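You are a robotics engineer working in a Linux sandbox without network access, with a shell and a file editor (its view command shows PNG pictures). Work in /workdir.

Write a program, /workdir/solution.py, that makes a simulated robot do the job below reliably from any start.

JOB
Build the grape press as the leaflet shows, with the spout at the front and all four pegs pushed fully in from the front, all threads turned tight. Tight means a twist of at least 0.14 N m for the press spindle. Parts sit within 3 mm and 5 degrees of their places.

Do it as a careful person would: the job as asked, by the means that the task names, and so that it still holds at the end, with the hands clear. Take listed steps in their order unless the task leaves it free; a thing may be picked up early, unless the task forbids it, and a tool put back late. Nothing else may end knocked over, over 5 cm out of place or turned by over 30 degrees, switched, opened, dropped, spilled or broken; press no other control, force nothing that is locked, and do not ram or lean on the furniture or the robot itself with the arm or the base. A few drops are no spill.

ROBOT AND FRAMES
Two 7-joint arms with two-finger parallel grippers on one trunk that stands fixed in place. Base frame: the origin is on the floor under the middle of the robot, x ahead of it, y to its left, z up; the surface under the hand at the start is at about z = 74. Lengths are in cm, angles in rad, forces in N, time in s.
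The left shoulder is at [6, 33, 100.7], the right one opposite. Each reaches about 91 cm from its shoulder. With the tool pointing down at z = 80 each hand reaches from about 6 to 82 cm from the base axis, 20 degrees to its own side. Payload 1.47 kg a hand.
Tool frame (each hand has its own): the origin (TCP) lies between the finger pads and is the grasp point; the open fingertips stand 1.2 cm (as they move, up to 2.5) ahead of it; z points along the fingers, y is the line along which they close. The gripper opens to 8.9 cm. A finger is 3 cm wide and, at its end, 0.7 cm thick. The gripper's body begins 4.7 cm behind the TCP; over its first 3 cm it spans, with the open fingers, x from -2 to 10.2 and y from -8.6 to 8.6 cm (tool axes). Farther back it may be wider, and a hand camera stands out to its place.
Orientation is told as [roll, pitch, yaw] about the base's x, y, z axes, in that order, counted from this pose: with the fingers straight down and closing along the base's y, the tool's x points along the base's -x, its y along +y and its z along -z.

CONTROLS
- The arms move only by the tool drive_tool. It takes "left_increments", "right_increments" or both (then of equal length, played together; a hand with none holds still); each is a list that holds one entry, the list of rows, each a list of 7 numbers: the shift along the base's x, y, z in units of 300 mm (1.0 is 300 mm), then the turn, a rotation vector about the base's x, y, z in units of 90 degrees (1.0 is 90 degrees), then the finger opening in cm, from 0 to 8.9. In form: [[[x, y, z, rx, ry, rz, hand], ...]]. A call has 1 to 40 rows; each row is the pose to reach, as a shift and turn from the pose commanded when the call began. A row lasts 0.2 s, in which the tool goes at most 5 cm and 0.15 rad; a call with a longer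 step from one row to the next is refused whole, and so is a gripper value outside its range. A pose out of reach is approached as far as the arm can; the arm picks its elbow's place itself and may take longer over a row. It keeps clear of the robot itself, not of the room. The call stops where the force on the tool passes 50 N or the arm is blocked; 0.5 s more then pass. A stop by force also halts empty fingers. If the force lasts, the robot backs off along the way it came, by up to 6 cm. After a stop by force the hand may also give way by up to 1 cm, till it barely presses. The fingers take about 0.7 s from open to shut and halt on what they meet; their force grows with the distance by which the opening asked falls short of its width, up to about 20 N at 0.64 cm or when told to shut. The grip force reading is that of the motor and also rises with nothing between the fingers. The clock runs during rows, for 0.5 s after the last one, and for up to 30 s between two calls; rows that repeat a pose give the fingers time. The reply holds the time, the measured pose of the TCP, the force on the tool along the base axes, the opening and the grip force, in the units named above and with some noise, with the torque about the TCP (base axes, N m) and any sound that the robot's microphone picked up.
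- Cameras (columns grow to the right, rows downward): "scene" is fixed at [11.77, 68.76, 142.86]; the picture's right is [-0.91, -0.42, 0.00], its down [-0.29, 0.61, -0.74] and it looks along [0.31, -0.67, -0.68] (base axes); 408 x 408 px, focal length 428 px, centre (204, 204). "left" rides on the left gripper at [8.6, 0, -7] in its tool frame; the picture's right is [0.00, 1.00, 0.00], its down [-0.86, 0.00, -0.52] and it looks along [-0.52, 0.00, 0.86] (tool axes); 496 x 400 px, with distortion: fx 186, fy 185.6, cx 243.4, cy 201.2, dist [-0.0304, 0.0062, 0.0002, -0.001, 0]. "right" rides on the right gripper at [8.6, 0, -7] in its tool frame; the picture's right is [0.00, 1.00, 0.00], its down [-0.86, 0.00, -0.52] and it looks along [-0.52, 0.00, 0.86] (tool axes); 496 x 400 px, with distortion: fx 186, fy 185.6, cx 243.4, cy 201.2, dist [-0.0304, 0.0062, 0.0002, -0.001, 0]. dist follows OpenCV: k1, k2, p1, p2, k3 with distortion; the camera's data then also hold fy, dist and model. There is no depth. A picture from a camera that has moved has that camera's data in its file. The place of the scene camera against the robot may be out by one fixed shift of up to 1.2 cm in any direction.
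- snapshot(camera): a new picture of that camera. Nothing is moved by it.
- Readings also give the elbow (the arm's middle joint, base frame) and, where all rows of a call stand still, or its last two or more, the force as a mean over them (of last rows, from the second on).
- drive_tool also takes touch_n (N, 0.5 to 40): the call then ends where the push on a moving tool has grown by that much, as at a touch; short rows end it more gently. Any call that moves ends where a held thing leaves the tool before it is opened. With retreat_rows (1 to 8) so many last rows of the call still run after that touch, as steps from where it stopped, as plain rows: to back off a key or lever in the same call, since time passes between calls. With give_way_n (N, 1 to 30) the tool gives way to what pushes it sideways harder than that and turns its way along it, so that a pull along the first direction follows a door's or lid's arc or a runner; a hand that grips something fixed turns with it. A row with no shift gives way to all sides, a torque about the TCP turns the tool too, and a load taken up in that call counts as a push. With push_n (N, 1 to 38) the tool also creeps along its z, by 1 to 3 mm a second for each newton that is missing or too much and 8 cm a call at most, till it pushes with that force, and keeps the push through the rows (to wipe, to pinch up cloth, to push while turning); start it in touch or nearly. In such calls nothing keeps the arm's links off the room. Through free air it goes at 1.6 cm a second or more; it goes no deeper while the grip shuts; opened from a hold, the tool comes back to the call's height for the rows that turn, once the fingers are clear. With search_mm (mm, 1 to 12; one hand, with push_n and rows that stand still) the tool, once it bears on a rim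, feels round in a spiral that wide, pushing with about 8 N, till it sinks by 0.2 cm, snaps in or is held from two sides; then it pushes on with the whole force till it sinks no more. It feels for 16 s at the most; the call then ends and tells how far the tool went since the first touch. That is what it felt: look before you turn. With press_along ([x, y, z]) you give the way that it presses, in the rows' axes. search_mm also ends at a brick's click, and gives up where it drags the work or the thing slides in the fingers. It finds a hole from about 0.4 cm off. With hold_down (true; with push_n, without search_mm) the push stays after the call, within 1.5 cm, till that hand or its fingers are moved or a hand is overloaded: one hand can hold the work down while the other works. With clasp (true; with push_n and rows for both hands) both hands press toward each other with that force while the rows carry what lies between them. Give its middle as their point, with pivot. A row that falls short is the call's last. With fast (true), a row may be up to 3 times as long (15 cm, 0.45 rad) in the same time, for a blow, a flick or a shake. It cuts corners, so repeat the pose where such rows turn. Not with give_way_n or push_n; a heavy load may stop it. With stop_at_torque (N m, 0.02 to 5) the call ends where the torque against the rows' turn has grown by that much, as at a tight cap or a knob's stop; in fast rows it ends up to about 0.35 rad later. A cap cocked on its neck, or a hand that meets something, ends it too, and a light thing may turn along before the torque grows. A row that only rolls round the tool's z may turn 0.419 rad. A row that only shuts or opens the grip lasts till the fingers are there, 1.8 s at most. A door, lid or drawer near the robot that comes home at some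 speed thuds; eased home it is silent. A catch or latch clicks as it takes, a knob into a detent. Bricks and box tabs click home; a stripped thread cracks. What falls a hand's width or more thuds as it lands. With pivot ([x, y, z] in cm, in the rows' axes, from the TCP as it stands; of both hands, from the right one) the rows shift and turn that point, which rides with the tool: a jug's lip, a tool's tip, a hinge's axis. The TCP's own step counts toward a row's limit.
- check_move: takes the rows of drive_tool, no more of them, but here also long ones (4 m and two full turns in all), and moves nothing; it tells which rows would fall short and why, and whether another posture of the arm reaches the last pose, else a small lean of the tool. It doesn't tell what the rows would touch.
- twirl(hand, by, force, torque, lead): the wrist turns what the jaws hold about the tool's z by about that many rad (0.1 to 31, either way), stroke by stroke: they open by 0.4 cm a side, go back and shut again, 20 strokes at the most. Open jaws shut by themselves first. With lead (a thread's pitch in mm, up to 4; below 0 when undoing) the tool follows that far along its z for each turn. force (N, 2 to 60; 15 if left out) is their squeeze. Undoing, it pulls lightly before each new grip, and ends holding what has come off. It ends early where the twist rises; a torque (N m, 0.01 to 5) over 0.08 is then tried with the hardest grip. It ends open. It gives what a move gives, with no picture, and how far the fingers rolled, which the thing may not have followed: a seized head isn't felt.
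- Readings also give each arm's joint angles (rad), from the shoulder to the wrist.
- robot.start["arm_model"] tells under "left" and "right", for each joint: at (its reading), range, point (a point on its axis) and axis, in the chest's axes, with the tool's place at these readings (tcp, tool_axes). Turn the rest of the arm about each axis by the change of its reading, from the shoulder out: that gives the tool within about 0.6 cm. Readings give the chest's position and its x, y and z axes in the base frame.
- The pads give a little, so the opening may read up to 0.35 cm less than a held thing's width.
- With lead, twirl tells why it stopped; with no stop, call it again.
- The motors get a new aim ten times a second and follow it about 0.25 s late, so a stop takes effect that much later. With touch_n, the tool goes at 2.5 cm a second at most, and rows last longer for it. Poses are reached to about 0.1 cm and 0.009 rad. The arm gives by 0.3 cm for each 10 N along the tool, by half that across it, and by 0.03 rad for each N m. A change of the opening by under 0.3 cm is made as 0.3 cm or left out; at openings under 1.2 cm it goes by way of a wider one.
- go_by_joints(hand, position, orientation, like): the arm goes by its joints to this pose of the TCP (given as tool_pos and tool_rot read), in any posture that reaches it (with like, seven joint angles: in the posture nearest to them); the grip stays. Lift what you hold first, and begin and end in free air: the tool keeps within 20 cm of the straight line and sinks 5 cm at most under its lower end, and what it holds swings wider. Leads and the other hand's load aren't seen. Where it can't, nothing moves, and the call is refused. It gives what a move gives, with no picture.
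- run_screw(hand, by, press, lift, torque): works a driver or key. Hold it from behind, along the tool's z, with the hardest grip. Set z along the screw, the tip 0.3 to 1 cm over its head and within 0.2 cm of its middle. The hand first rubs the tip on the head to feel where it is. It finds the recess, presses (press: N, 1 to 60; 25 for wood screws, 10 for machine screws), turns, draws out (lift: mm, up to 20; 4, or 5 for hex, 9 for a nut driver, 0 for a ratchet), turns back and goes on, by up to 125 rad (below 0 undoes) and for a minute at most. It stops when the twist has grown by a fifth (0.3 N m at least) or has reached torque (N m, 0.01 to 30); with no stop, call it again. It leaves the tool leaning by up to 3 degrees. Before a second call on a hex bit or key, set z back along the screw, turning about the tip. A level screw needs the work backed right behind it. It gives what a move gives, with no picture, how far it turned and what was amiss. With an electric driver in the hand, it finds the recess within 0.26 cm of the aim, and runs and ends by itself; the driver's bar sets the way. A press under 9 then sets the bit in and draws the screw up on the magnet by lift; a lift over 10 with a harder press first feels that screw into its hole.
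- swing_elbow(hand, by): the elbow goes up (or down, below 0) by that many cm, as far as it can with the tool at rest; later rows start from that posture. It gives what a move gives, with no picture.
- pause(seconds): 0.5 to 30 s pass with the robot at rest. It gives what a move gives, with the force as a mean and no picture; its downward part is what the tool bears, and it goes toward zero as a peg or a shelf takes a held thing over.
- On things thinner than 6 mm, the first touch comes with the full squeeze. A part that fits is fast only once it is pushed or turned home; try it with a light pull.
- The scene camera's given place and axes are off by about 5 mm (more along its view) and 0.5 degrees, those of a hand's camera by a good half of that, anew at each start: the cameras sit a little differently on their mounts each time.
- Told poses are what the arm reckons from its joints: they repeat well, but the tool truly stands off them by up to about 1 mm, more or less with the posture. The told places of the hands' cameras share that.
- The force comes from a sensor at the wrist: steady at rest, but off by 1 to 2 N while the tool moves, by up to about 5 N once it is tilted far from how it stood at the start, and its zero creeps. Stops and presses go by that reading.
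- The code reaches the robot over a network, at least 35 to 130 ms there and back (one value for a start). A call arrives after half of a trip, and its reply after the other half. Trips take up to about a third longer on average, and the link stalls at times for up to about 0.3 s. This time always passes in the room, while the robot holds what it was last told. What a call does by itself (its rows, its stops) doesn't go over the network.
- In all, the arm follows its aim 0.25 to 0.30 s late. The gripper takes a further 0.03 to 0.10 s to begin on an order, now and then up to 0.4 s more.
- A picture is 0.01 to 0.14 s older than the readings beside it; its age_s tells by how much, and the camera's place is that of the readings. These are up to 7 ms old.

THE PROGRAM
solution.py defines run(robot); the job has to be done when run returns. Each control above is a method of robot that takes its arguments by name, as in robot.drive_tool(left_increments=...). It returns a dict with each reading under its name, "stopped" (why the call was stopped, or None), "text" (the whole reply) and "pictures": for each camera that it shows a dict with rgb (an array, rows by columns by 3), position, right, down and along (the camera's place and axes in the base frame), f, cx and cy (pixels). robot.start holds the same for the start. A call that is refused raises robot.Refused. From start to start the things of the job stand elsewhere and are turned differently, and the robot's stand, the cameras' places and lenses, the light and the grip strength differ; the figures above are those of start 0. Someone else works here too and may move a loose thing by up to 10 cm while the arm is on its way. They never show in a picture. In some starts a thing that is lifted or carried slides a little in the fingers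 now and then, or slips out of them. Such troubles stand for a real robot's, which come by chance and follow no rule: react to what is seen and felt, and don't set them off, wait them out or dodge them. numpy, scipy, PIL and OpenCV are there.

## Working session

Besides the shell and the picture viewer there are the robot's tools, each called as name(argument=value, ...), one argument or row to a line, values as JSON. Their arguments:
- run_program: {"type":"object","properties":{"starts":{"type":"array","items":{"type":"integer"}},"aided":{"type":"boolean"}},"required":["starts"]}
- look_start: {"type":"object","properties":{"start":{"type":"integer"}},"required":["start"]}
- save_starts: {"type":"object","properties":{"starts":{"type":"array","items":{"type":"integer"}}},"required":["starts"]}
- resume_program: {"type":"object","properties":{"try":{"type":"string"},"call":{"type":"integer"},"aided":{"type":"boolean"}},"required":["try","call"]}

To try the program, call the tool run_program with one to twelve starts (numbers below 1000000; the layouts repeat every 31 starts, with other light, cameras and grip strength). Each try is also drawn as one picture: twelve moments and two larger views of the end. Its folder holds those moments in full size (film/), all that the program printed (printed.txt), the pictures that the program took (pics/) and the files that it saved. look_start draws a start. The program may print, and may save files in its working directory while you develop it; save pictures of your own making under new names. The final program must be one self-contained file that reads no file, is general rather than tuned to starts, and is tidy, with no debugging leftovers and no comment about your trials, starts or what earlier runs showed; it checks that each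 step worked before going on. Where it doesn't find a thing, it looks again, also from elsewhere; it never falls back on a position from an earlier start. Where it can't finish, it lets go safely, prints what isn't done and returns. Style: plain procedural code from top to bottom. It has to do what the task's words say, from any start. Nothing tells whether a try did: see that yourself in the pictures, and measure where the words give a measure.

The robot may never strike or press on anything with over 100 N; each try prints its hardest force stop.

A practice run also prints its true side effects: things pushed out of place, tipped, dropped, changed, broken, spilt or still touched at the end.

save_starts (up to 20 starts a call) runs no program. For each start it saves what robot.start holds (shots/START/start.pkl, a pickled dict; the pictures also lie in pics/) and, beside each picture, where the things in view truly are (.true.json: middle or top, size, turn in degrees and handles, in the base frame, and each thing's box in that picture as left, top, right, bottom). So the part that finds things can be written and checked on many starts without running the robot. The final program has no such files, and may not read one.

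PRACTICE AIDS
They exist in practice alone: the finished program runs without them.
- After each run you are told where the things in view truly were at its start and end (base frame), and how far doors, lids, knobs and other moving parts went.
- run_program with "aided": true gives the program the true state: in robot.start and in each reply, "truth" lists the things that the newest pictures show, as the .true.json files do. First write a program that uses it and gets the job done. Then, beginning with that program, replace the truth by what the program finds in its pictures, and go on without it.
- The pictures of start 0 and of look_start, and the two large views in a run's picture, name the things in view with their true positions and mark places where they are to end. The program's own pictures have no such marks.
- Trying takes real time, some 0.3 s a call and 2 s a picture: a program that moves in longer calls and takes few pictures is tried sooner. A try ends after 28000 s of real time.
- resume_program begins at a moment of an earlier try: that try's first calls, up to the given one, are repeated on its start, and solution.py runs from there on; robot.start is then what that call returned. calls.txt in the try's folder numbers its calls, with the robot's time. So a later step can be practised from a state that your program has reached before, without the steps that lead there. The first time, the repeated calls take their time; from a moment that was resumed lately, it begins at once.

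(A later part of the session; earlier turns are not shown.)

```bash
cd /workdir && ls && ls dev && wc -l dev/s*.py solution.py
```

```text
__pycache__
data
dev
pics
runs
shots
solution.py
start0
tmp
build.sh
collect.py
colours.py
cover.py
cover2.py
crop.py
debug.py
e1.py
ex2.py
exlib.py
exp.sh
exp12.py
exp14.py
gather.py
label.py
lg.sh
log.sh
m_vis.py
measure.py
mont.py
offl.py
ovc.py
par.sh
rings.py
s0_parts.py
s1_arm.py
s2_see.py
s3_find.py
s4_plan.py
s5_do.py
scat.py
selfcol.py
show.py
showsurvey.py
t1.py
t2.py
t3.py
t4.py
t5.py
t6.py
t7.py
t8.py
tri.py
   183 dev/s0_parts.py
   291 dev/s1_arm.py
   283 dev/s2_see.py
   231 dev/s3_find.py
   285 dev/s4_plan.py
   358 dev/s5_do.py
    15 dev/scat.py
    22 dev/selfcol.py
     6 dev/show.py
     6 dev/showsurvey.py
  1694 solution.py
  3374 total
```

```bash
cd /workdir && cat dev/s5_do.py
```

```text
# ---------------------------------------------------------------- checking by eye

SURVEY = ((50, 60, 90, 30), (28, 44, 270, 15), (50, 45, 270, 15), (62, 30, 270, 30), (50, 30, 300, 30),
          (38, 30, 180, 30), (38, 15, 180, 30), (50, 15, 180, 30), (62, 15, 60, 30), (28, 12, 90, 15))
NEAR_REACHES, FAR_REACHES = (5, 4, 3, 2.5), (14, 10, 8, 6, 4, 3, 2.5, 2.5)


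def survey():
    """Looks over the whole table with both hand cameras, each time from other places, and takes stock."""
    views, varied = [], np.sin(2.2 * state.surveys)
    for hand in HANDS:
        make_way_for(hand)
        set_fingers(hand, 0)
        for x, y, yaw, tilt in SURVEY:
            pose = pointing_down((x + 3 * varied, SIDE[hand] * (y - 4 * varied), 106), SIDE[hand] * yaw + 25 * varied, tilt)
            if go_to(hand, pose) or go_to(hand, shift(8 * Z) @ pose):
                views.append(snapshot(hand))
    take_stock(views)
    for base in loose("base"):
        base.pose, base.fitted = base.pose @ turn(Z, 180 * (base.pose[0, 0] < 0)), True
    state.surveys, state.stale = state.surveys + 1, False


def forget(thing):
    """Gives up on the thing's place, so that it will be looked for anew."""
    state.things = [t for t in state.things if t is not thing]
    state.stale = True


def refit(thing, views, narrow, wide, guesses=()):
    """Fits the thing to the pictures, by the wide belief only where that does clearly better; gives its likeness."""
    trials = [(thing.pose, narrow, NEAR_REACHES, 1.25)] + [(pose, wide, FAR_REACHES, 1) for pose in (thing.pose, *guesses)]
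    results = []
    for thing.pose, belief, reaches, bonus in trials:
        fit([thing], views, [belief], reaches)
        results.append((likeness(thing, views), bonus, thing.pose))
    merit, _, thing.pose = max(results, key=lambda result: result[0] * result[1])
    return merit


def vanished(thing, view):
    """Whether the picture shows bare table where the thing is thought to be."""
    points = apply(thing.pose, skin(grown(thing.shape, -0.2), 0.6) * 1.0)
    points = points[(pixel_index(view, points) > 0) & (norm(points - view.place, axis=1) < 50)]
    for other in obstacles(thing):
        points = points[~hidden(other, camera(view)[1], points)]
    return len(points) > 25 and colours(view)["table"][pixel_index(view, points)].mean() > 0.6


def look(hand):
    """A new picture, in which it is also checked that nothing has been moved away."""
    view = snapshot(hand)
    for thing in state.things:
        if not thing.fitted and not any(load and load.thing is thing for load in state.load.values()) and vanished(thing, view):
            forget(thing)
    return view


def watch(hand, thing, axis, poses, avoided):
    """Brings the hand's camera to see the thing, clear of these points of the other arm; tells whether it got there."""
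    state.idle = {**state.parked, OTHER[hand]: avoided}
    postures_found = viewpoints(hand, thing, axis, poses)
    set_fingers(hand, 0)
    return any(travel(hand, posture) for posture in postures_found[:6])


def look_at_load(hand, watched):
    """Finds how the part sits in the fingers, in which it may have slid or swung."""
    load, pose = state.load[hand], tool(hand)
    load.thing.pose = pose @ load.pose
    if watched:
        pads = pose @ shift((fingertip(load.width) - 1) * Z)
        by_wall = load.thing.kind in ("pan", "basket", "peg", "spindle")
        beliefs = [leeway((scale * 0.15, 0.08, scale * 0.15), scale * np.array([0.3 + by_wall, 1.2, 0.3 + by_wall]),
                          pose[:3, :3], pads[:3, 3] - middle(load.thing)) for scale in (1, 6)]
        guesses = [pads @ slip @ inv(pads) @ load.thing.pose
                   for slip in [turn(Y, angle) for angle in (-22, -10, 10, 22)] + [shift(-inv(pose)[:3, 2])]]
        refit(load.thing, [look(hand), look(OTHER[hand])], *beliefs, guesses)
        load.pose = inv(pose) @ load.thing.pose


# ---------------------------------------------------------------- taking and placing

def holding(hand):
    width = state.load[hand].width
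    return abs(state.reply[hand + "_grip_width"] - width) < min(0.45, width / 2)


def come_to(way, opening):
    """Brings a hand, opened so far, to the first pose of a way."""
    if not make_way_for(way.hand):
        return False
    set_fingers(way.hand, opening)
    return travel(way.hand, way.joints[0], way.chain[0])


def draw_back(hand, opening):
    set_fingers(hand, opening)
    state.load[hand] = None
    move(hand, tool(hand) @ shift(-STANDOFF * Z), 1.5)


def pick_up(thing, take):
    """Looks at the part from close by, grips it and lifts it; tells whether the hand holds it."""
    hand = take.hand
    if not come_to(take, take.opening):
        state.shunned.append(take.chain[1])
        return False
    view = look(hand)
    if refit(thing, [view], thing.belief + leeway(0.25, 1.5), thing.belief) < PLAUSIBLE:
        forget(thing)
    pose = thing.pose @ take.twin @ take.grip.pose
    if state.stale or np.abs((pose - take.chain[1]) * (8, 8, 8, 1)).max() > 0.6:
        return False
    if move(hand, pose @ shift(-4.5 * Z)) and move(hand, pose, 0.5, touch_n=6):
        set_fingers(hand, 0)
        state.load[hand] = SimpleNamespace(thing=thing, pose=inv(take.grip.pose), width=take.grip.width)
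        if holding(hand):
            move(hand, take.chain[2] @ inv(take.chain[1]) @ pose, 1.0)
            return True
    draw_back(hand, take.opening)
    state.shunned.append(pose)
    state.stale = True
    return False


def insert(hand, goal, pose):
    """Moves the tool gently along the goal's way to the pose; where the part meets a rim, it tries next to it."""
    across = np.cross(goal.way, tool(hand)[:3, 1])
    across /= norm(across)
    for a, b in ((0, 0), (0.3, 0), (-0.3, 0), (0, 0.25), (0, -0.25))[:5 if goal.snug else 1]:
        end = shift(a * across + b * np.cross(goal.way, across)) @ pose
        before = shift(-(goal.depth + 0.6) * goal.way) @ end
        if not move(hand, before, 0.7, touch_n=6):
            return False
        for force in (4, 12):
            move(hand, shift(goal.overshoot * goal.way) @ end, 0.2, touch_n=force)
            short = (end[:3, 3] - tool(hand)[:3, 3]) @ goal.way
            if short <= goal.slack or not holding(hand):
                return holding(hand)
            if short > goal.depth - 0.8:
                break
        move(hand, before, 1.0)
    return False


def carry(hand, goals):
    """Takes the part in the hand to just before one of the goals; gives the way on from there."""
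    load = state.load[hand]
    grip = SimpleNamespace(pose=inv(load.pose), openings=(load.width + GAP, load.width + TIGHT_GAP), cost=0)
    ways = ways_to_place(load.thing.kind, [SimpleNamespace(hand=hand, grip=grip)], goals, obstacles(load.thing))
    for way in sorted(ways, key=effort)[:6]:
        if holding(hand) and make_way_for(hand) and travel(hand, way.joints[0], way.chain[0]):
            return way
    return None


def deliver(hand, goals):
    """Puts the part in the hand in at one of the goals, watched by the other hand, and lets go; gives that goal."""
    load, place = state.load[hand], None
    for _ in range(5):
        if place is None:
            place = carry(hand, goals)
            if place is None or not holding(hand):
                return None
            goal, load.thing.pose = place.goal, tool(hand) @ load.pose
            watched = watch(OTHER[hand], load.thing, place.chain[1][:3, 1], [load.thing.pose, goal.pose @ place.twin],
                            np.vstack([arms_now()[hand], *skeleton(hand, place.joints)[1]]))
            look_at_load(hand, watched)
        pose = goal.pose @ place.twin @ inv(load.pose)
        chain = np.array([shift(-(goal.depth + HOVER) * goal.way) @ pose, pose, pose @ shift(-STANDOFF * Z)])
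        if norm(turn_between(pose, place.chain[1])) > 0.3 \
                or hand_room(chain[None], np.array([load.width + TIGHT_GAP]), obstacles(load.thing))[0] < -0.15:
            place = None
            continue
        if move(hand, chain[0], 1.0, touch_n=6) and insert(hand, goal, pose):
            look_at_load(hand, watched)
            if near(load.thing.kind, load.thing.pose, goal.pose, goal.slack + 0.3, 6):
                draw_back(hand, place.opening)
                return goal
        if not holding(hand):
            return None
        move(hand, chain[0], 1.0)
        look_at_load(hand, watched)
    return None


def put_down(hand):
    """Gets rid of the part in the hand on a free spot, or notes that it has been lost."""
    thing = state.load[hand].thing
    for poses in resting_places(thing):
        if holding(hand) and deliver(hand, [goal_at(pose) for pose in poses]):
            break
    if state.load[hand] and holding(hand):
        move(hand, shift((TABLE - tool(hand)[2, 3]) * Z) @ tool(hand), 0.4, touch_n=4)
        draw_back(hand, state.load[hand].width + GAP)
    state.load[hand] = None
    forget(thing)


def seated(thing, goal):
    """Whether the part that has just been let go of is seen to sit at the goal."""
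    if not goal.snug:
        thing.pose = at_rest(thing)
    elif thing.kind != "peg":
        thing.pose = min((goal.pose @ twin for twin in TWINS[thing.kind]), key=lambda pose: norm(turn_between(pose, thing.pose)))
    thing.belief = ANYHOW if goal.snug else ON_TABLE
    thing.merit = refit(thing, [look(hand) for hand in HANDS], thing.belief + leeway(0.15, 1), thing.belief)
    if thing.merit < PLAUSIBLE:
        forget(thing)
    return thing.merit >= PLAUSIBLE and near(thing.kind, thing.pose, goal.pose, goal.slack + 0.15, 4)


def transfer(plan):
    """Carries out a plan; gives the goal at which the part then sits."""
    hand = plan.take.hand
    if not pick_up(plan.thing, plan.take):
        return None
    goal = deliver(hand, plan.goals)
    if goal is None:
        put_down(hand)
    return goal if goal and seated(plan.thing, goal) else None


# ---------------------------------------------------------------- pegs and spindle

def push_home(peg, home):
    """Pushes a peg that sticks in its hole fully in; tells whether it is felt and seen to be home."""
    way = home[:3, 2]
    for force in (30, 36, 40):
        out = (home[:3, 3] - peg.pose[:3, 3]) @ way
        push = next((push for push in ways_to_push(peg, home, out + 1.2)[:6] if come_to(push, 0)), None)
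        if push is None:
            return False
        hand = push.hand
        move(hand, shift(1.4 * way) @ push.chain[1], 0.15, touch_n=force)
        short = (push.chain[1][:3, 3] - tool(hand)[:3, 3]) @ way
        move(hand, push.chain[0], 1.0)
        peg.pose = shift(-max(0, short) * way) @ home
        watch(hand, peg, np.cross(way, Z), [peg.pose], arms_now()[OTHER[hand]])
        merit = refit(peg, [look(hand)], leeway((0.05, 0.05, 0.1), 0.5, home[:3, :3]), leeway((0.1, 0.1, 1.5), 1, home[:3, :3]))
        if abs(short) < 0.4 and merit > PLAUSIBLE and near("peg", peg.pose, home, 0.25, 5):
            return True
        state.shunned.append(push.chain[1])
    return False


def twist(hand):
    return state.reply[hand + "_torque"][2]


def clockwise(hand, angle, step):
    """Rows that turn the tool clockwise, seen from above."""
    count = int(np.clip(np.ceil(abs(angle) / step), 1, 40))
    return [[0, 0, 0, 0, 0, -angle * k / count / (np.pi / 2), state.opening[hand]] for k in range(1, count + 1)]


def wrist_play(hand):
    """How far the wrist, pointing down, can still roll against and with the clock."""
    arm, joints = state.arms[hand], measured_joints(hand)
    play = np.array([joints[6] - arm.low[6], arm.high[6] - joints[6]]) - 0.2
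    return play if forward(hand, joints[None])[1][0, 6, 2] < 0 else play[::-1]


def tighten():
    """Screws the spindle down by its hub, half a turn at a time; tells whether it ended tight."""
    spindle, nut = fitted("spindle")[0], fitted("beam")[0].pose[:2, 3]
    takes = sorted(ways_to_take(spindle, obstacles(spindle), HUB_GRIPS), key=effort)
    hand = next((take.hand for take in takes if come_to(take, take.opening)), None)
    if hand is None:
        return False
    for _ in range(20):
        refit(spindle, [look(hand)], leeway((0.1, 0.1, 0.15), (1, 1, 3)), leeway((0.2, 0.2, 0.6), (2, 2, 20)))
        above = shift((*nut, spindle.pose[2, 3] + STANDOFF)) @ turn(Z, np.degrees(np.arctan2(*spindle.pose[1::-1, 0])))
        above = above @ HUB_GRIPS[0].pose
        back = wrist_play(hand)[0]
        roll = (back + turn_between(above, tool(hand))[2]) % np.pi - back
        drive(hand, clockwise(hand, roll, 0.4))
        above = min((above, above @ turn(Z, 180)), key=lambda pose: norm(turn_between(pose, tool(hand))))
        if move(hand, shift(-3.5 * Z) @ above) and move(hand, shift(-STANDOFF * Z) @ above, 0.5, touch_n=6):
            idle = twist(hand)
            set_fingers(hand, 0)
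            start = tool(hand)
            if abs(state.reply[hand + "_grip_width"] - HUB_GRIPS[0].width) > 0.45:
                break
            if drive(hand, clockwise(hand, min(np.pi, wrist_play(hand)[1]), 0.2), push_n=4, stop_at_torque=0.1):
                while twist(hand) - idle < TIGHT and wrist_play(hand)[1] > 0.15:
                    if drive(hand, clockwise(hand, 0.15, 0.02), stop_at_torque=max(0.05, TIGHT + 0.03 - twist(hand) + idle)) \
                            and twist(hand) - idle < 0.05:
                        break
            spindle.pose = tool(hand) @ inv(start) @ spindle.pose
            tight = twist(hand) - idle >= TIGHT
            draw_back(hand, HUB_GRIPS[0].openings[0])
            if tight:
                return True
        else:
            move(hand, above)
    draw_back(hand, HUB_GRIPS[0].openings[0])
    return False


# ---------------------------------------------------------------- the job

TIGHT = 0.28  # N m, twice what is asked


def begin(robot):
    """Reads the robot's state and takes both arms to the sides."""
    state.robot, state.reply = robot, robot.start
    state.arms = {hand: read_arm(hand) for hand in HANDS}
    state.opening = {hand: 0.0 for hand in HANDS}
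    state.load = {hand: None for hand in HANDS}
    state.mounts = {hand: np.zeros(6) for hand in HANDS}
    state.things, state.clutter, state.shunned = [], [UNSEEN], []
    state.table, state.surveys, state.stale = None, 0, True
    for hand in HANDS:
        pose = tool(hand)
        move(hand, shift((0, SIDE[hand] * max(0, 34 - SIDE[hand] * pose[1, 3]), 108 - pose[2, 3])) @ pose)
    for hand in HANDS:
        park(hand)
    state.parked = arms_now()


def add_part(steps):
    """Does the first of these steps; tells whether the part is in its place."""
    kind = steps[0]
    for _ in range(10):
        if state.stale or not loose(kind) or not fitted("base"):
            survey()
            state.stale = bool(missing()) and state.surveys < 3
            if fitted("base") and not state.stale:
                for plan in filter(None, map(plan_aside, boxed_in(steps))):
                    transfer(plan)
            continue
        goals = places(kind)
        plan = plan_step(loose(kind), goals)
        goal = plan and transfer(plan)
        if goal and goal.snug:
            plan.thing.fitted = True
            return kind != "peg" or push_home(plan.thing, goal.pose @ shift(PEG_OUT * Z))
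        state.stale |= plan is None
    return False


def run(robot):
    begin(robot)
    done = 0
    while done < len(STEPS) and add_part(STEPS[done:]):
        done += 1
    if done < len(STEPS):
        print("Not done: fitting", ", ".join(STEPS[done:]), "and tightening the spindle.")
    elif not tighten():
        print("Not done: the spindle isn't tight.")
    else:
        print("The press is built.")
    for hand in HANDS:
        park(hand)
```

```bash
cd /workdir && cat dev/s0_parts.py dev/s1_arm.py
```

```text
"""Builds the grape press: finds the parts with the hand cameras, then plans, fits and checks them one by one.

Lengths are in cm. A pose is a 4 x 4 matrix in the robot's base frame.
"""
from itertools import product
from types import SimpleNamespace

import cv2
import numpy as np
from scipy import ndimage
from scipy.spatial import cKDTree
from scipy.spatial.transform import Rotation

TABLE = 74.0
CORNER, FAR_CORNER = np.array([14.0, -80.0, TABLE]), np.array([96.0, 80.0, TABLE + 36])
CELL = 0.5
HANDS = ("left", "right")
SIDE = {"left": 1, "right": -1}
OTHER = {"left": "right", "right": "left"}
X, Y, Z = np.eye(3)
SAME = np.eye(4)
inv = np.linalg.inv
norm = np.linalg.norm
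state = SimpleNamespace()


# ---------------------------------------------------------------- poses

def shift(vector):
    pose = np.eye(4)
    pose[:3, 3] = vector
    return pose


def turn(axis, degrees):
    pose = np.eye(4)
    pose[:3, :3] = Rotation.from_rotvec(np.radians(degrees) * axis).as_matrix()
    return pose


def apply(pose, points):
    return points @ pose[..., :3, :3].swapaxes(-1, -2) + pose[..., None, :3, 3]


def turn_between(start, end):
    return Rotation.from_matrix(end[..., :3, :3] @ start[..., :3, :3].swapaxes(-1, -2)).as_rotvec()


def pointing_down(place, yaw, tilt=0):
    """A tool pose. With yaw 180 the camera is on the far side, and tilt swings the fingers toward that side."""
    return shift(place) @ turn(Z, yaw) @ turn(Y, tilt + 180)


# ---------------------------------------------------------------- the shapes of the parts

def box(centre, size, colour=None, edged=True):
    """A block; without a colour it is an opening or a marking, of which only the edges count."""
    return SimpleNamespace(axis=None, centre=np.array(centre, float), half=np.array(size) / 2, colour=colour, edged=edged)


def rod(axis, centre, diameter, length, colour=None, bore=0.0, edged=True):
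    piece = box(centre, np.where(np.arange(3) == axis, length, diameter), colour, edged)
    piece.axis, piece.bore = axis, bore / 2
    return piece


BOTH = (-1, 1)
POST_Y = 10.5
PEG_SLOTS = (-6.9, -2.3, 2.3, 6.9)
PARTS = ("pan", "basket", "plate", "block", "post", "peg", "beam", "spindle")
STEPS = ("pan", "basket", "plate", "block", "post", "post", "peg", "peg", "beam", "peg", "peg", "spindle")
SHAPES = {
    "base": [box((0, 0, 4.2), (4.8, 27.4, 3.6), "oak")]
    + [box((s * 4.7, 0, 4.2), (4.6, 14.0, 3.6), "oak") for s in BOTH]
    + [box((0, s * 5.16, 1.2), (19.3, 3.1, 2.4), "walnut") for s in BOTH]
    + [box((0, s * POST_Y, 4.2), (1.7, 2.7, 3.6)) for s in BOTH]
    + [rod(0, (0, s * POST_Y, 4.2), 1.0, 4.8) for s in BOTH]
    + [rod(2, (s * 5.18, t * 5.18, 6.5), 1.5, 1.0, "walnut") for s in BOTH for t in BOTH],
    "pan": [rod(2, (0, 0, 1.0), 12.65, 2.0, "red", 12.2, False), rod(2, (0, 0, 2.0), 13.1, 0, "red", 12.4),
            rod(2, (0, 0, 0.15), 12.2, 0.3, "red", 0, False), rod(2, (0, 0, 0), 12.65, 0),
            box((-7.7, 0, 0.75), (2.9, 2.7, 1.5), "red")],
    "basket": [rod(2, (0, 0, 3.75), 10.2, 7.5, "maple", 8.8), rod(2, (0, 0, 7.45), 8.8, 0), rod(2, (0, 0, 4.65), 8.8, 0),
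               rod(2, (0, 0, 2.3), 8.8, 4.6, "dark", 0, False)],
    "plate": [rod(2, (0, 0, 0.6), 8.5, 1.2, "maple"), rod(2, (0, 0, 2.3), 3.2, 2.2, "maple"),
              rod(2, (0, 0, 3.8), 0.7, 0.8, "steel")],
    "block": [rod(2, (0, 0, 1.17), 4.3, 2.34, "walnut")],
    "post": [box((0, 0, 0), (3.2, 3.6, 12.4), "oak")]
    + [box((0, 0, s * 7.95), (1.6, 2.6, 3.5), "oak") for s in BOTH]
    + [rod(0, (0, 0, s * 8.0), 1.0, 1.6) for s in BOTH],
    "peg": [rod(2, (0, 0, -1.0), 1.8, 2.0, "walnut"), rod(2, (0, 0, 2.6), 1.0, 5.2, "walnut")],
    "beam": [box((0, 0, 1.8), (4.8, 27.4, 3.6), "oak"), rod(2, (0, 0, 3.8), 4.0, 0), rod(2, (0, 0, 3.8), 2.2, 0)]
    + [box((0, s * POST_Y, 1.8), (1.7, 2.7, 3.6)) for s in BOTH]
    + [rod(0, (0, s * POST_Y, 1.8), 1.0, 4.8) for s in BOTH],
    "spindle": [rod(2, (0, 0, 8.5), 3.2, 2.4, "maple"), rod(1, (0, 0, 8.35), 1.2, 8.6, "maple"),
                rod(2, (0, 0, 4.65), 2.0, 5.3, "maple"), rod(2, (0, 0, 1.0), 1.35, 2.0, "maple")]
    + [rod(1, (0, s * 4.95, 8.35), 1.6, 1.5, "maple", 0, False) for s in BOTH],
    "post holder": [box((0, 0, 1.9), (8.0, 23.0, 3.8), "maple")],
    "peg holder": [box((0, 0, 0.95), (5.2, 19.0, 1.9), "maple", False), box((0, 0, 1.3), (5.2, 19.0, 2.6))]
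    + [box((0, y, 2.2), (5.2, length, 0.8), "maple", False) for y, length in ((-8.6, 1.8), (-4.6, 3), (0, 3), (4.6, 3), (8.6, 1.8))],
    "leaflet": [box((0.1, 0, 14.85), (0.2, 42.0, 29.7), "paper")],
    "dish": [rod(2, (0, 0, 2.2), 15.5, 4.4, "clay")],
    "jug": [rod(2, (0, 0, 2.5), 13.0, 5.0, "green"), rod(2, (0, 0, 10.5), 21.0, 11.0, "green")],
    "unseen": [box((65, 0, 9.5), (90, 220, 19), "dark"), box((93, 0, 12.5), (34, 220, 25), "dark")],
}


# the ways in which each thing can lie on the table, and the turns that leave it looking the same
LYING = turn(Y, 90)
RESTS = {kind: [SAME] for kind in SHAPES}
RESTS["post"] = [shift(1.6 * Z) @ LYING, shift(1.8 * Z) @ turn(X, 90), shift(9.7 * Z)]
RESTS["spindle"] = [SAME, shift(0.68 * Z) @ turn(Y, 83.5)]
RESTS["peg"] = [shift(0.9 * Z) @ turn(Y, 93)]
RESTS["leaflet"] = [turn(Y, 26.8)]
ROUND = ("basket", "plate", "block", "peg")
ALIKE = {kind: [SAME] for kind in SHAPES}
ALIKE.update({kind: [SAME, turn(Z, 180)] for kind in ("base", "beam", "spindle", "post holder", "peg holder")})
ALIKE["post"] = [SAME, turn(X, 180), turn(Y, 180), turn(Z, 180)]


def new_thing(kind, pose):
    return SimpleNamespace(kind=kind, pose=pose, shape=SHAPES[kind], fitted=False, belief=None, views=[], merit=0)


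def distance_to(shape, points):
    """Signed distance from points, given in the shape's frame, to its solid pieces."""
    nearest = np.full(points.shape[:-1], 99.0)
    for piece in shape:
        if piece.colour is None:
            continue
        local = points - piece.centre
        if piece.axis is None:
            over = [np.abs(local[..., i]) - piece.half[i] for i in range(3)]
        else:
            radius = np.hypot(local[..., piece.axis - 1], local[..., piece.axis - 2])
            radial = radius - piece.half[piece.axis - 1]
            over = [np.maximum(radial, piece.bore - radius) if piece.bore else radial,
                    np.abs(local[..., piece.axis]) - piece.half[piece.axis]]
        outside = np.sqrt(sum(np.maximum(o, 0) ** 2 for o in over))
        nearest = np.minimum(nearest, outside + np.minimum(np.max(over, axis=0), 0))
    return nearest


def bounds(shape):
    return (np.min([p.centre - p.half for p in shape], axis=0), np.max([p.centre + p.half for p in shape], axis=0))


def middle(thing):
    return apply(thing.pose, np.mean(bounds(thing.shape), axis=0))[0]


def grown(shape, by):
    return [SimpleNamespace(**{**vars(p), "half": (p.half + by).clip(0.1), "bore": 0}) for p in shape if p.colour]


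def skin(shape, step):
    """Points spread over the surface of a shape."""
    found = []
    for piece in shape:
        if piece.colour is None:
            continue
        grid = np.array(list(product(*[np.linspace(-1, 1, int(2 * h / step) + 2) for h in piece.half])))
        grid = grid[np.abs(grid).max(axis=1) > 0.999]
        if piece.axis is not None:
            across = np.arange(3) != piece.axis
            ring = grid[:, across]
            grid[:, across] *= (np.abs(ring).max(axis=1) / norm(ring, axis=1).clip(1e-9))[:, None]
        found.append(piece.centre + piece.half * grid)
    found = np.concatenate(found)
    return found[np.abs(distance_to(shape, found)) < 0.01]


def room(points, pads, things):
    """How much more than their pads the points (... x n x 3) stand off the table and the things."""
    spare = points[..., 2] - TABLE - pads
    pads = np.broadcast_to(pads, spare.shape)
    for thing in things:
        low, high = bounds(thing.shape)
        local = (points - thing.pose[:3, 3]) @ thing.pose[:3, :3]
        near = (np.abs(local - (low + high) / 2) - (high - low) / 2).max(axis=-1) < pads + 3
        if near.any():
            spare[near] = np.minimum(spare[near], distance_to(thing.shape, local[near]) - pads[near])
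    return spare.min(axis=-1).clip(None, 3)


# ---------------------------------------------------------------- the arms and hands as models

HAND_BODY = [box((0.5, 0, -6.4), (5.4, 10.6, 3.4), "white"), box((0, 0, -11.8), (7.4, 10.6, 7.4), "white"),
             box((-4.4, 0, -10.1), (2.8, 5.0, 3.8), "black"), box((9.3, 0, -8.0), (3.4, 2.8, 3.2), "black"),
             box((5.8, 0, -10.6), (3.8, 1.6, 3.4), "black")]
CAMERA = np.array([8.6, 0, -7])
BODY_SKIN = skin(HAND_BODY, 3.0)
POLE = np.array([-14.0, 0.0])
PARKED = {hand: pointing_down((24, side * 80, 112), 180 + side * 69) for hand, side in SIDE.items()}
CLEARANCE = 1.5  # kept on the way from one place to another
UNSEEN = new_thing("unseen", shift(TABLE * Z))  # where things may stand that aren't known


def fingertip(opening):
    """How far the fingertips stand ahead of the tool's origin."""
    return 2.5 - 1.3 * (opening / 8.9) ** 2.2


def finger_shape(opening):
    tip, half = fingertip(opening), opening / 2
    pieces = (((half + 0.35, tip - 0.5), (3.0, 0.7, 1.0)), ((half + 0.6, tip - 2.6), (3.0, 1.2, 3.2)),
              ((half + 1.7, tip - 5.0), (2.4, 2.2, 1.8)), ((half + 3.2, tip - 6.4), (2.4, 2.6, 1.8)))
    return [box((0, s * y, z), size, "black") for s in BOTH for (y, z), size in pieces]


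def hand_shape(opening):
    return finger_shape(opening) + HAND_BODY + [rod(2, (0, 0, -23), 8.0, 15, "white")]


def hand_points(opening):
    """Points on the hand, in the tool's frame, and the clearance that each should keep."""
    fingers = skin(finger_shape(opening), 1.1)
    pads = np.where(fingers[:, 2] > fingertip(opening) - 4.3, 0.2, 0.4)
    return np.vstack([fingers, BODY_SKIN]), np.concatenate([pads, np.full(len(BODY_SKIN), 1.0)])


def read_arm(hand):
    model = {key: np.array(value, float) for key, value in state.robot.start["arm_model"][hand].items()}
    chest = np.eye(4)
    chest[:3, :3], chest[:3, 3] = np.transpose(state.reply["chest axes"]), state.reply["chest position"]
    axes, points = model["axis"] / norm(model["axis"], axis=1)[:, None] @ chest[:3, :3].T, apply(chest, model["point"])
    twists = np.zeros((7, 4, 4))
    twists[:, :3, :3] = np.cross(np.eye(3), axes[:, None])
    twists[:, :3, 3] = np.cross(points, axes)
    home = shift(model["tcp"])
    home[:3, :3] = Rotation.from_matrix(model["tool_axes"].T).as_matrix()
    return SimpleNamespace(at=model["at"], low=model["range"][:, 0], high=model["range"][:, 1], axes=axes,
                           points=points, twists=twists, home=chest @ home)


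def forward(hand, joints):
    """Tool poses, joint axes and joint places for rows of joint angles."""
    arm = state.arms[hand]
    chain = np.broadcast_to(SAME, (len(joints), 4, 4))
    axes, places = [], []
    for i, twist in enumerate(arm.twists):
        axes.append(chain[:, :3, :3] @ arm.axes[i])
        places.append(chain[:, :3, :3] @ arm.points[i] + chain[:, :3, 3])
        angle = (joints[:, i] - arm.at[i])[:, None, None]
        chain = chain @ (SAME + np.sin(angle) * twist + (1 - np.cos(angle)) * (twist @ twist))
    return chain @ arm.home, np.stack(axes, 1), np.stack(places, 1)


def inverse(hand, poses, joints, rounds=30):
    """Joint angles near the given ones that reach the poses with the elbow up, and whether they do."""
    arm = state.arms[hand]
    joints = joints.copy()
    for step in range(rounds):
        tools, axes, places = forward(hand, joints)
        error = np.hstack([(poses[:, :3, 3] - tools[:, :3, 3]) / 30, turn_between(tools, poses)])
        effect = np.concatenate([np.cross(axes, tools[:, None, :3, 3] - places) / 30, axes], axis=2)
        drift = np.zeros_like(joints)
        drift[:, 2] = -0.3 * joints[:, 2] * (step < rounds - 5)
        wanted = error - np.einsum("nji,nj->ni", effect, drift)
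        change = drift + (effect @ np.linalg.solve(effect.swapaxes(1, 2) @ effect + 0.002 * np.eye(6),
                                                   wanted[..., None]))[..., 0]
        joints += change / np.maximum(1, 2 * np.abs(change).max(axis=1, keepdims=True))
        joints[:, 0::2] = (joints[:, 0::2] + np.pi) % (2 * np.pi) - np.pi
        joints[:, 1::2] = joints[:, 1::2].clip(arm.low[1::2], arm.high[1::2])
    return joints, norm(error, axis=1) < 0.003


def skeleton(hand, joints):
    """The tool poses and points along the arm: 8 on column and upper arm, 6 on the forearm, 6 on the hand."""
    tools, _, places = forward(hand, joints)
    lines = ((places[:, 0] - 27 * Z, places[:, 0], 4), (places[:, 0], places[:, 2], 4), (places[:, 3], places[:, 4], 6))
    points = [a + (b - a) * k / n for a, b, n in lines for k in range(1, n + 1)]
    on_hand = np.array([[0, 0, -25], [0, 0, -19], [0, 0, -13], [0, 0, -7], [0, 0, -1], [6, 0, -9]])
    return tools, np.concatenate([np.stack(points, 1), apply(tools, on_hand)], axis=1)


def arm_room(hand, joints, things):
    """The tool poses, the arm's room to spare toward the robot itself, and that toward the table and the things."""
    tools, points = skeleton(hand, joints)
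    apart = norm(points[:, 4:, None] - state.idle[OTHER[hand]], axis=-1).min(axis=(1, 2)) - 18.5
    own = norm(points[:, 13:, None] - points[:, None, :8], axis=-1).min(axis=(1, 2)) - 15.5
    pole = norm(points[..., :2] - POLE, axis=-1).min(axis=1) - 17
    return tools, np.min([apart, own, pole], axis=0), room(points[:, 8:16], np.array([8.0] * 6 + [6.5, 5.5]), things)


def strain(hand, joints, things):
    """How awkward the postures are; infinite for those that are not to be used."""
    arm = state.arms[hand]
    play = np.minimum(joints - arm.low, arm.high - joints)
    play[:, 3] = np.minimum(play[:, 3], joints[:, 3] - 0.42)
    spare = np.minimum(*arm_room(hand, joints, things)[1:])
    cost = 6 * ((0.6 - play).clip(0) ** 2).sum(axis=1) + 0.5 * np.abs(joints[:, 2]) + 0.1 * np.abs(joints[:, 4])
    return np.where((play.min(axis=1) > 0.12) & (spare > 0), cost + 0.3 * (3 - spare), np.inf)


def postures(hand, chains, things):
    """For each chain of tool poses (n x k x 4 x 4), the best joint angles along it and their strain."""
    arm = state.arms[hand]
    out = chains[:, 0, :3, 3] - 25 * chains[:, 0, :3, 2] - arm.points[0]
    wrists = np.array([(roll, bend, spin) for roll, bend in ((0, 1.2), (0, -0.7), (1.6, 0.9), (-1.6, 0.9))
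                       for spin in (-1.6, 1.6)])
    joints = np.zeros((len(chains), len(wrists), 7))
    joints[..., 0] = (np.arctan2(out[:, 1], out[:, 0]) * arm.axes[0, 2])[:, None]
    joints[..., 3], joints[..., 4:] = 1.8, wrists
    joints = joints.reshape(-1, 7)
    chains = np.repeat(chains, len(wrists), axis=0)
    found, cost = np.zeros(chains.shape[:2] + (7,)), np.zeros(len(chains))
    for k in range(chains.shape[1]):
        alive = np.isfinite(cost)
        if not alive.any():
            break
        solved, reached = inverse(hand, chains[alive, k], joints[alive], 12 if k else 30)
        if k:
            reached &= np.abs(solved - joints[alive]).max(axis=1) < 1.0
        cost[alive] = np.maximum(cost[alive], np.where(reached, strain(hand, solved, things), np.inf))
        joints[alive] = found[alive, k] = solved
    best = cost.reshape(-1, len(wrists)).argmin(axis=1) + np.arange(0, len(cost), len(wrists))
    return found[best], cost[best]


# ---------------------------------------------------------------- moving

def measured_joints(hand):
    return np.array(state.reply[hand + "_joint angles"])


def arms_now():
    return {hand: skeleton(hand, measured_joints(hand)[None])[1][0] for hand in HANDS}


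def tool(hand):
    pose = shift(state.reply[hand + "_tool_pos"])
    pose[:3, :3] = Rotation.from_euler("xyz", state.reply[hand + "_tool_rot"]).as_matrix()
    return pose @ turn(Y, 180)


def rows_along(hand, poses, step):
    """Rows that lead from the tool's pose through the poses in straight lines."""
    rows, start = [], tool(hand)
    for a, b in zip([start] + poses[:-1], poses):
        way, spin = b[:3, 3] - a[:3, 3], turn_between(a, b)
        count = int(max(1, np.ceil(norm(way) / step), np.ceil(norm(spin) / 0.12)))
        for k in np.arange(1, count + 1) / count:
            rotation = Rotation.from_rotvec(k * spin) * Rotation.from_rotvec(turn_between(start, a))
            rows.append([*((a[:3, 3] + k * way - start[:3, 3]) / 30), *(rotation.as_rotvec() / (np.pi / 2)),
                         state.opening[hand]])
    return rows


def drive(hand, rows, **options):
    state.reply = state.robot.drive_tool(**{hand + "_increments": [rows]}, **options)
    return state.reply["stopped"]


def move(hand, pose, step=3.0, **options):
    """Moves the tool in a straight line; tells whether it got there."""
    for _ in range(4):
        rows = rows_along(hand, [pose], step)
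        if drive(hand, rows[:40], **options):
            return False
        if len(rows) <= 40:
            break
    return norm(tool(hand)[:3, 3] - pose[:3, 3]) < 0.4


def stand(hand, rows, **options):
    return drive(hand, [[0, 0, 0, 0, 0, 0, state.opening[hand]]] * rows, **options)


def set_fingers(hand, opening):
    state.opening[hand] = float(np.clip(opening, 0, 8.9))
    stand(hand, 2)


def obstacles(*left_out):
    return [t for t in state.things + state.clutter if not any(t is other for other in left_out)]


def path_room(hand, start, end, points, pads, things):
    """The least room to spare for the arm and these points of the hand on the way between two postures."""
    joints = np.linspace(start, end, int(np.abs(end - start).max() / 0.04) + 2)
    tools, inner, outer = arm_room(hand, joints, things)
    return min(inner.min() - min(0, inner[0], inner[-1]) + CLEARANCE, outer.min(), room(apply(tools, points), pads, things).min())


def ways_out(hand, joints, *moving):
    """Postures to which the tool can rise or draw back from this one, each with the length of that way."""
    arm, pose = state.arms[hand], forward(hand, joints[None])[0][0]
    least = min(path_room(hand, joints, joints, *moving) - 0.2, 0.2)
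    inward = (arm.points[0] - pose[:3, 3]) * (1, 1, 0)
    found = [(0, [joints])]
    for extra, way in enumerate((Z, Z - pose[:3, 2], Z + 0.6 * inward / norm(inward), Z - 0.6 * inward / norm(inward))):
        stops = [joints]
        for length in (4, 9, 15, 22, 30):
            (raised,), (reached,) = inverse(hand, (shift(length * way / norm(way)) @ pose)[None], stops[-1][None], 12)
            if not reached or np.abs(raised - stops[-1]).max() > 0.8 or (np.abs(raised) > arm.high - 0.08)[0::2].any() \
                    or path_room(hand, stops[-1], raised, *moving) < least:
                break
            stops = stops + [raised]
            found.append((length + 4 * extra, [joints, *stops[2:-1:2], raised]))
    return found


def route(hand, start, goal, opening, load, things):
    """Postures that lead from start to goal: with a load as low as is clear, else well above the table."""
    points, pads = hand_points(opening)
    if load:
        carried = apply(load.pose, skin(load.thing.shape, 1.5))
        points, pads = np.vstack([points, carried]), np.concatenate([pads, np.full(len(carried), 0.3)])
    ends = sorted(product(*(ways_out(hand, joints, points, pads, things) for joints in (start, goal))),
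                  key=lambda pair: pair[0][0] + pair[1][0] + 0.5 * abs(pair[0][0] - pair[1][0]))
    places = forward(hand, np.array([start, goal]))[0][:, :3, 3]
    far = not load and norm(places[0] - places[1]) > 20
    for avoided in ([things + [UNSEEN], things] if far else [things]):
        free = {id(stops): path_room(hand, stops[-1], stops[-1], points, pads, avoided) >= CLEARANCE
                for stops in {id(stops): stops for pair in ends for _, stops in pair}.values()}
        pairs = [(out, back) for (_, out), (_, back) in ends if free[id(out)] and free[id(back)]]
        ways = [(out, [], back) for out, back in pairs[:60]]
        for (lean, fold), (out, back) in product(((-0.1, 1.5), (-0.4, 1.5), (-0.1, 1.1)), pairs[::len(pairs) // 6 + 1]):
            ways.append((out, [np.array([q[0], lean, 0, fold, *q[4:]]) for q in (out[-1], back[-1])], back))
        for out, high, back in ways:
            stops = [out[-1], *high, back[-1]]
            if all(upright(hand, a, b, load) and path_room(hand, a, b, points, pads, avoided) >= CLEARANCE
                   for a, b in zip(stops, stops[1:])):
                return out + high + back[::-1]
    return None


def upright(hand, start, end, load):
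    """Whether the basket, if that is the load, stays upright on the way between two postures."""
    if not load or load.thing.kind != "basket":
        return True
    return (forward(hand, np.linspace(start, end, 12))[0] @ load.pose)[:, 2, 2].min() > 0.85


def hop(hand, joints, pose=None, splits=2):
    """Goes by the joints to a posture nearby; where that is refused, in halves, and at last in a straight line."""
    pose = forward(hand, joints[None])[0][0] if pose is None else pose
    angles = Rotation.from_matrix((pose @ turn(Y, 180))[:3, :3]).as_euler("xyz")
    try:
        state.reply = state.robot.go_by_joints(hand=hand, position=pose[:3, 3].tolist(),
                                               orientation=angles.tolist(), like=joints.tolist())
    except state.robot.Refused:
        if splits == 0:
            return move(hand, pose)
        return hop(hand, (measured_joints(hand) + joints) / 2, None, splits - 1) and hop(hand, joints, pose, splits - 1)
    return not state.reply["stopped"]


def travel(hand, goal, pose=None):
    """Takes the arm by its joints to the goal posture, and the tool to the pose if one is given."""
    load = state.load[hand]
    state.idle = arms_now()
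    way = route(hand, measured_joints(hand), goal, state.reply[hand + "_grip_width"], load, obstacles(load and load.thing))
    if way is None:
        return False
    stops = [q for a, b in zip(way, way[1:]) for q in np.linspace(a, b, int(np.ceil(np.abs(b - a).max() / 0.7)) + 1)[1:]]
    return all(hop(hand, q) for q in stops[:-1]) and hop(hand, goal, pose)


def go_to(hand, pose):
    """Takes the empty hand to a pose in free air; tells whether it got there."""
    points, pads = hand_points(state.opening[hand])
    state.idle = arms_now()
    joints, cost = postures(hand, pose[None, None], obstacles())
    return np.isfinite(cost[0]) and room(apply(pose, points), pads, obstacles()) > 1 and travel(hand, joints[0, 0], pose)


def park(hand):
    """Takes the arm out of the other one's way, to the side of the table."""
    return norm(tool(hand)[:3, 3] - PARKED[hand][:3, 3]) < 3 or go_to(hand, PARKED[hand])


def make_way_for(hand):
    return park(OTHER[hand]) or not state.load[hand] and park(hand) and park(OTHER[hand])
```

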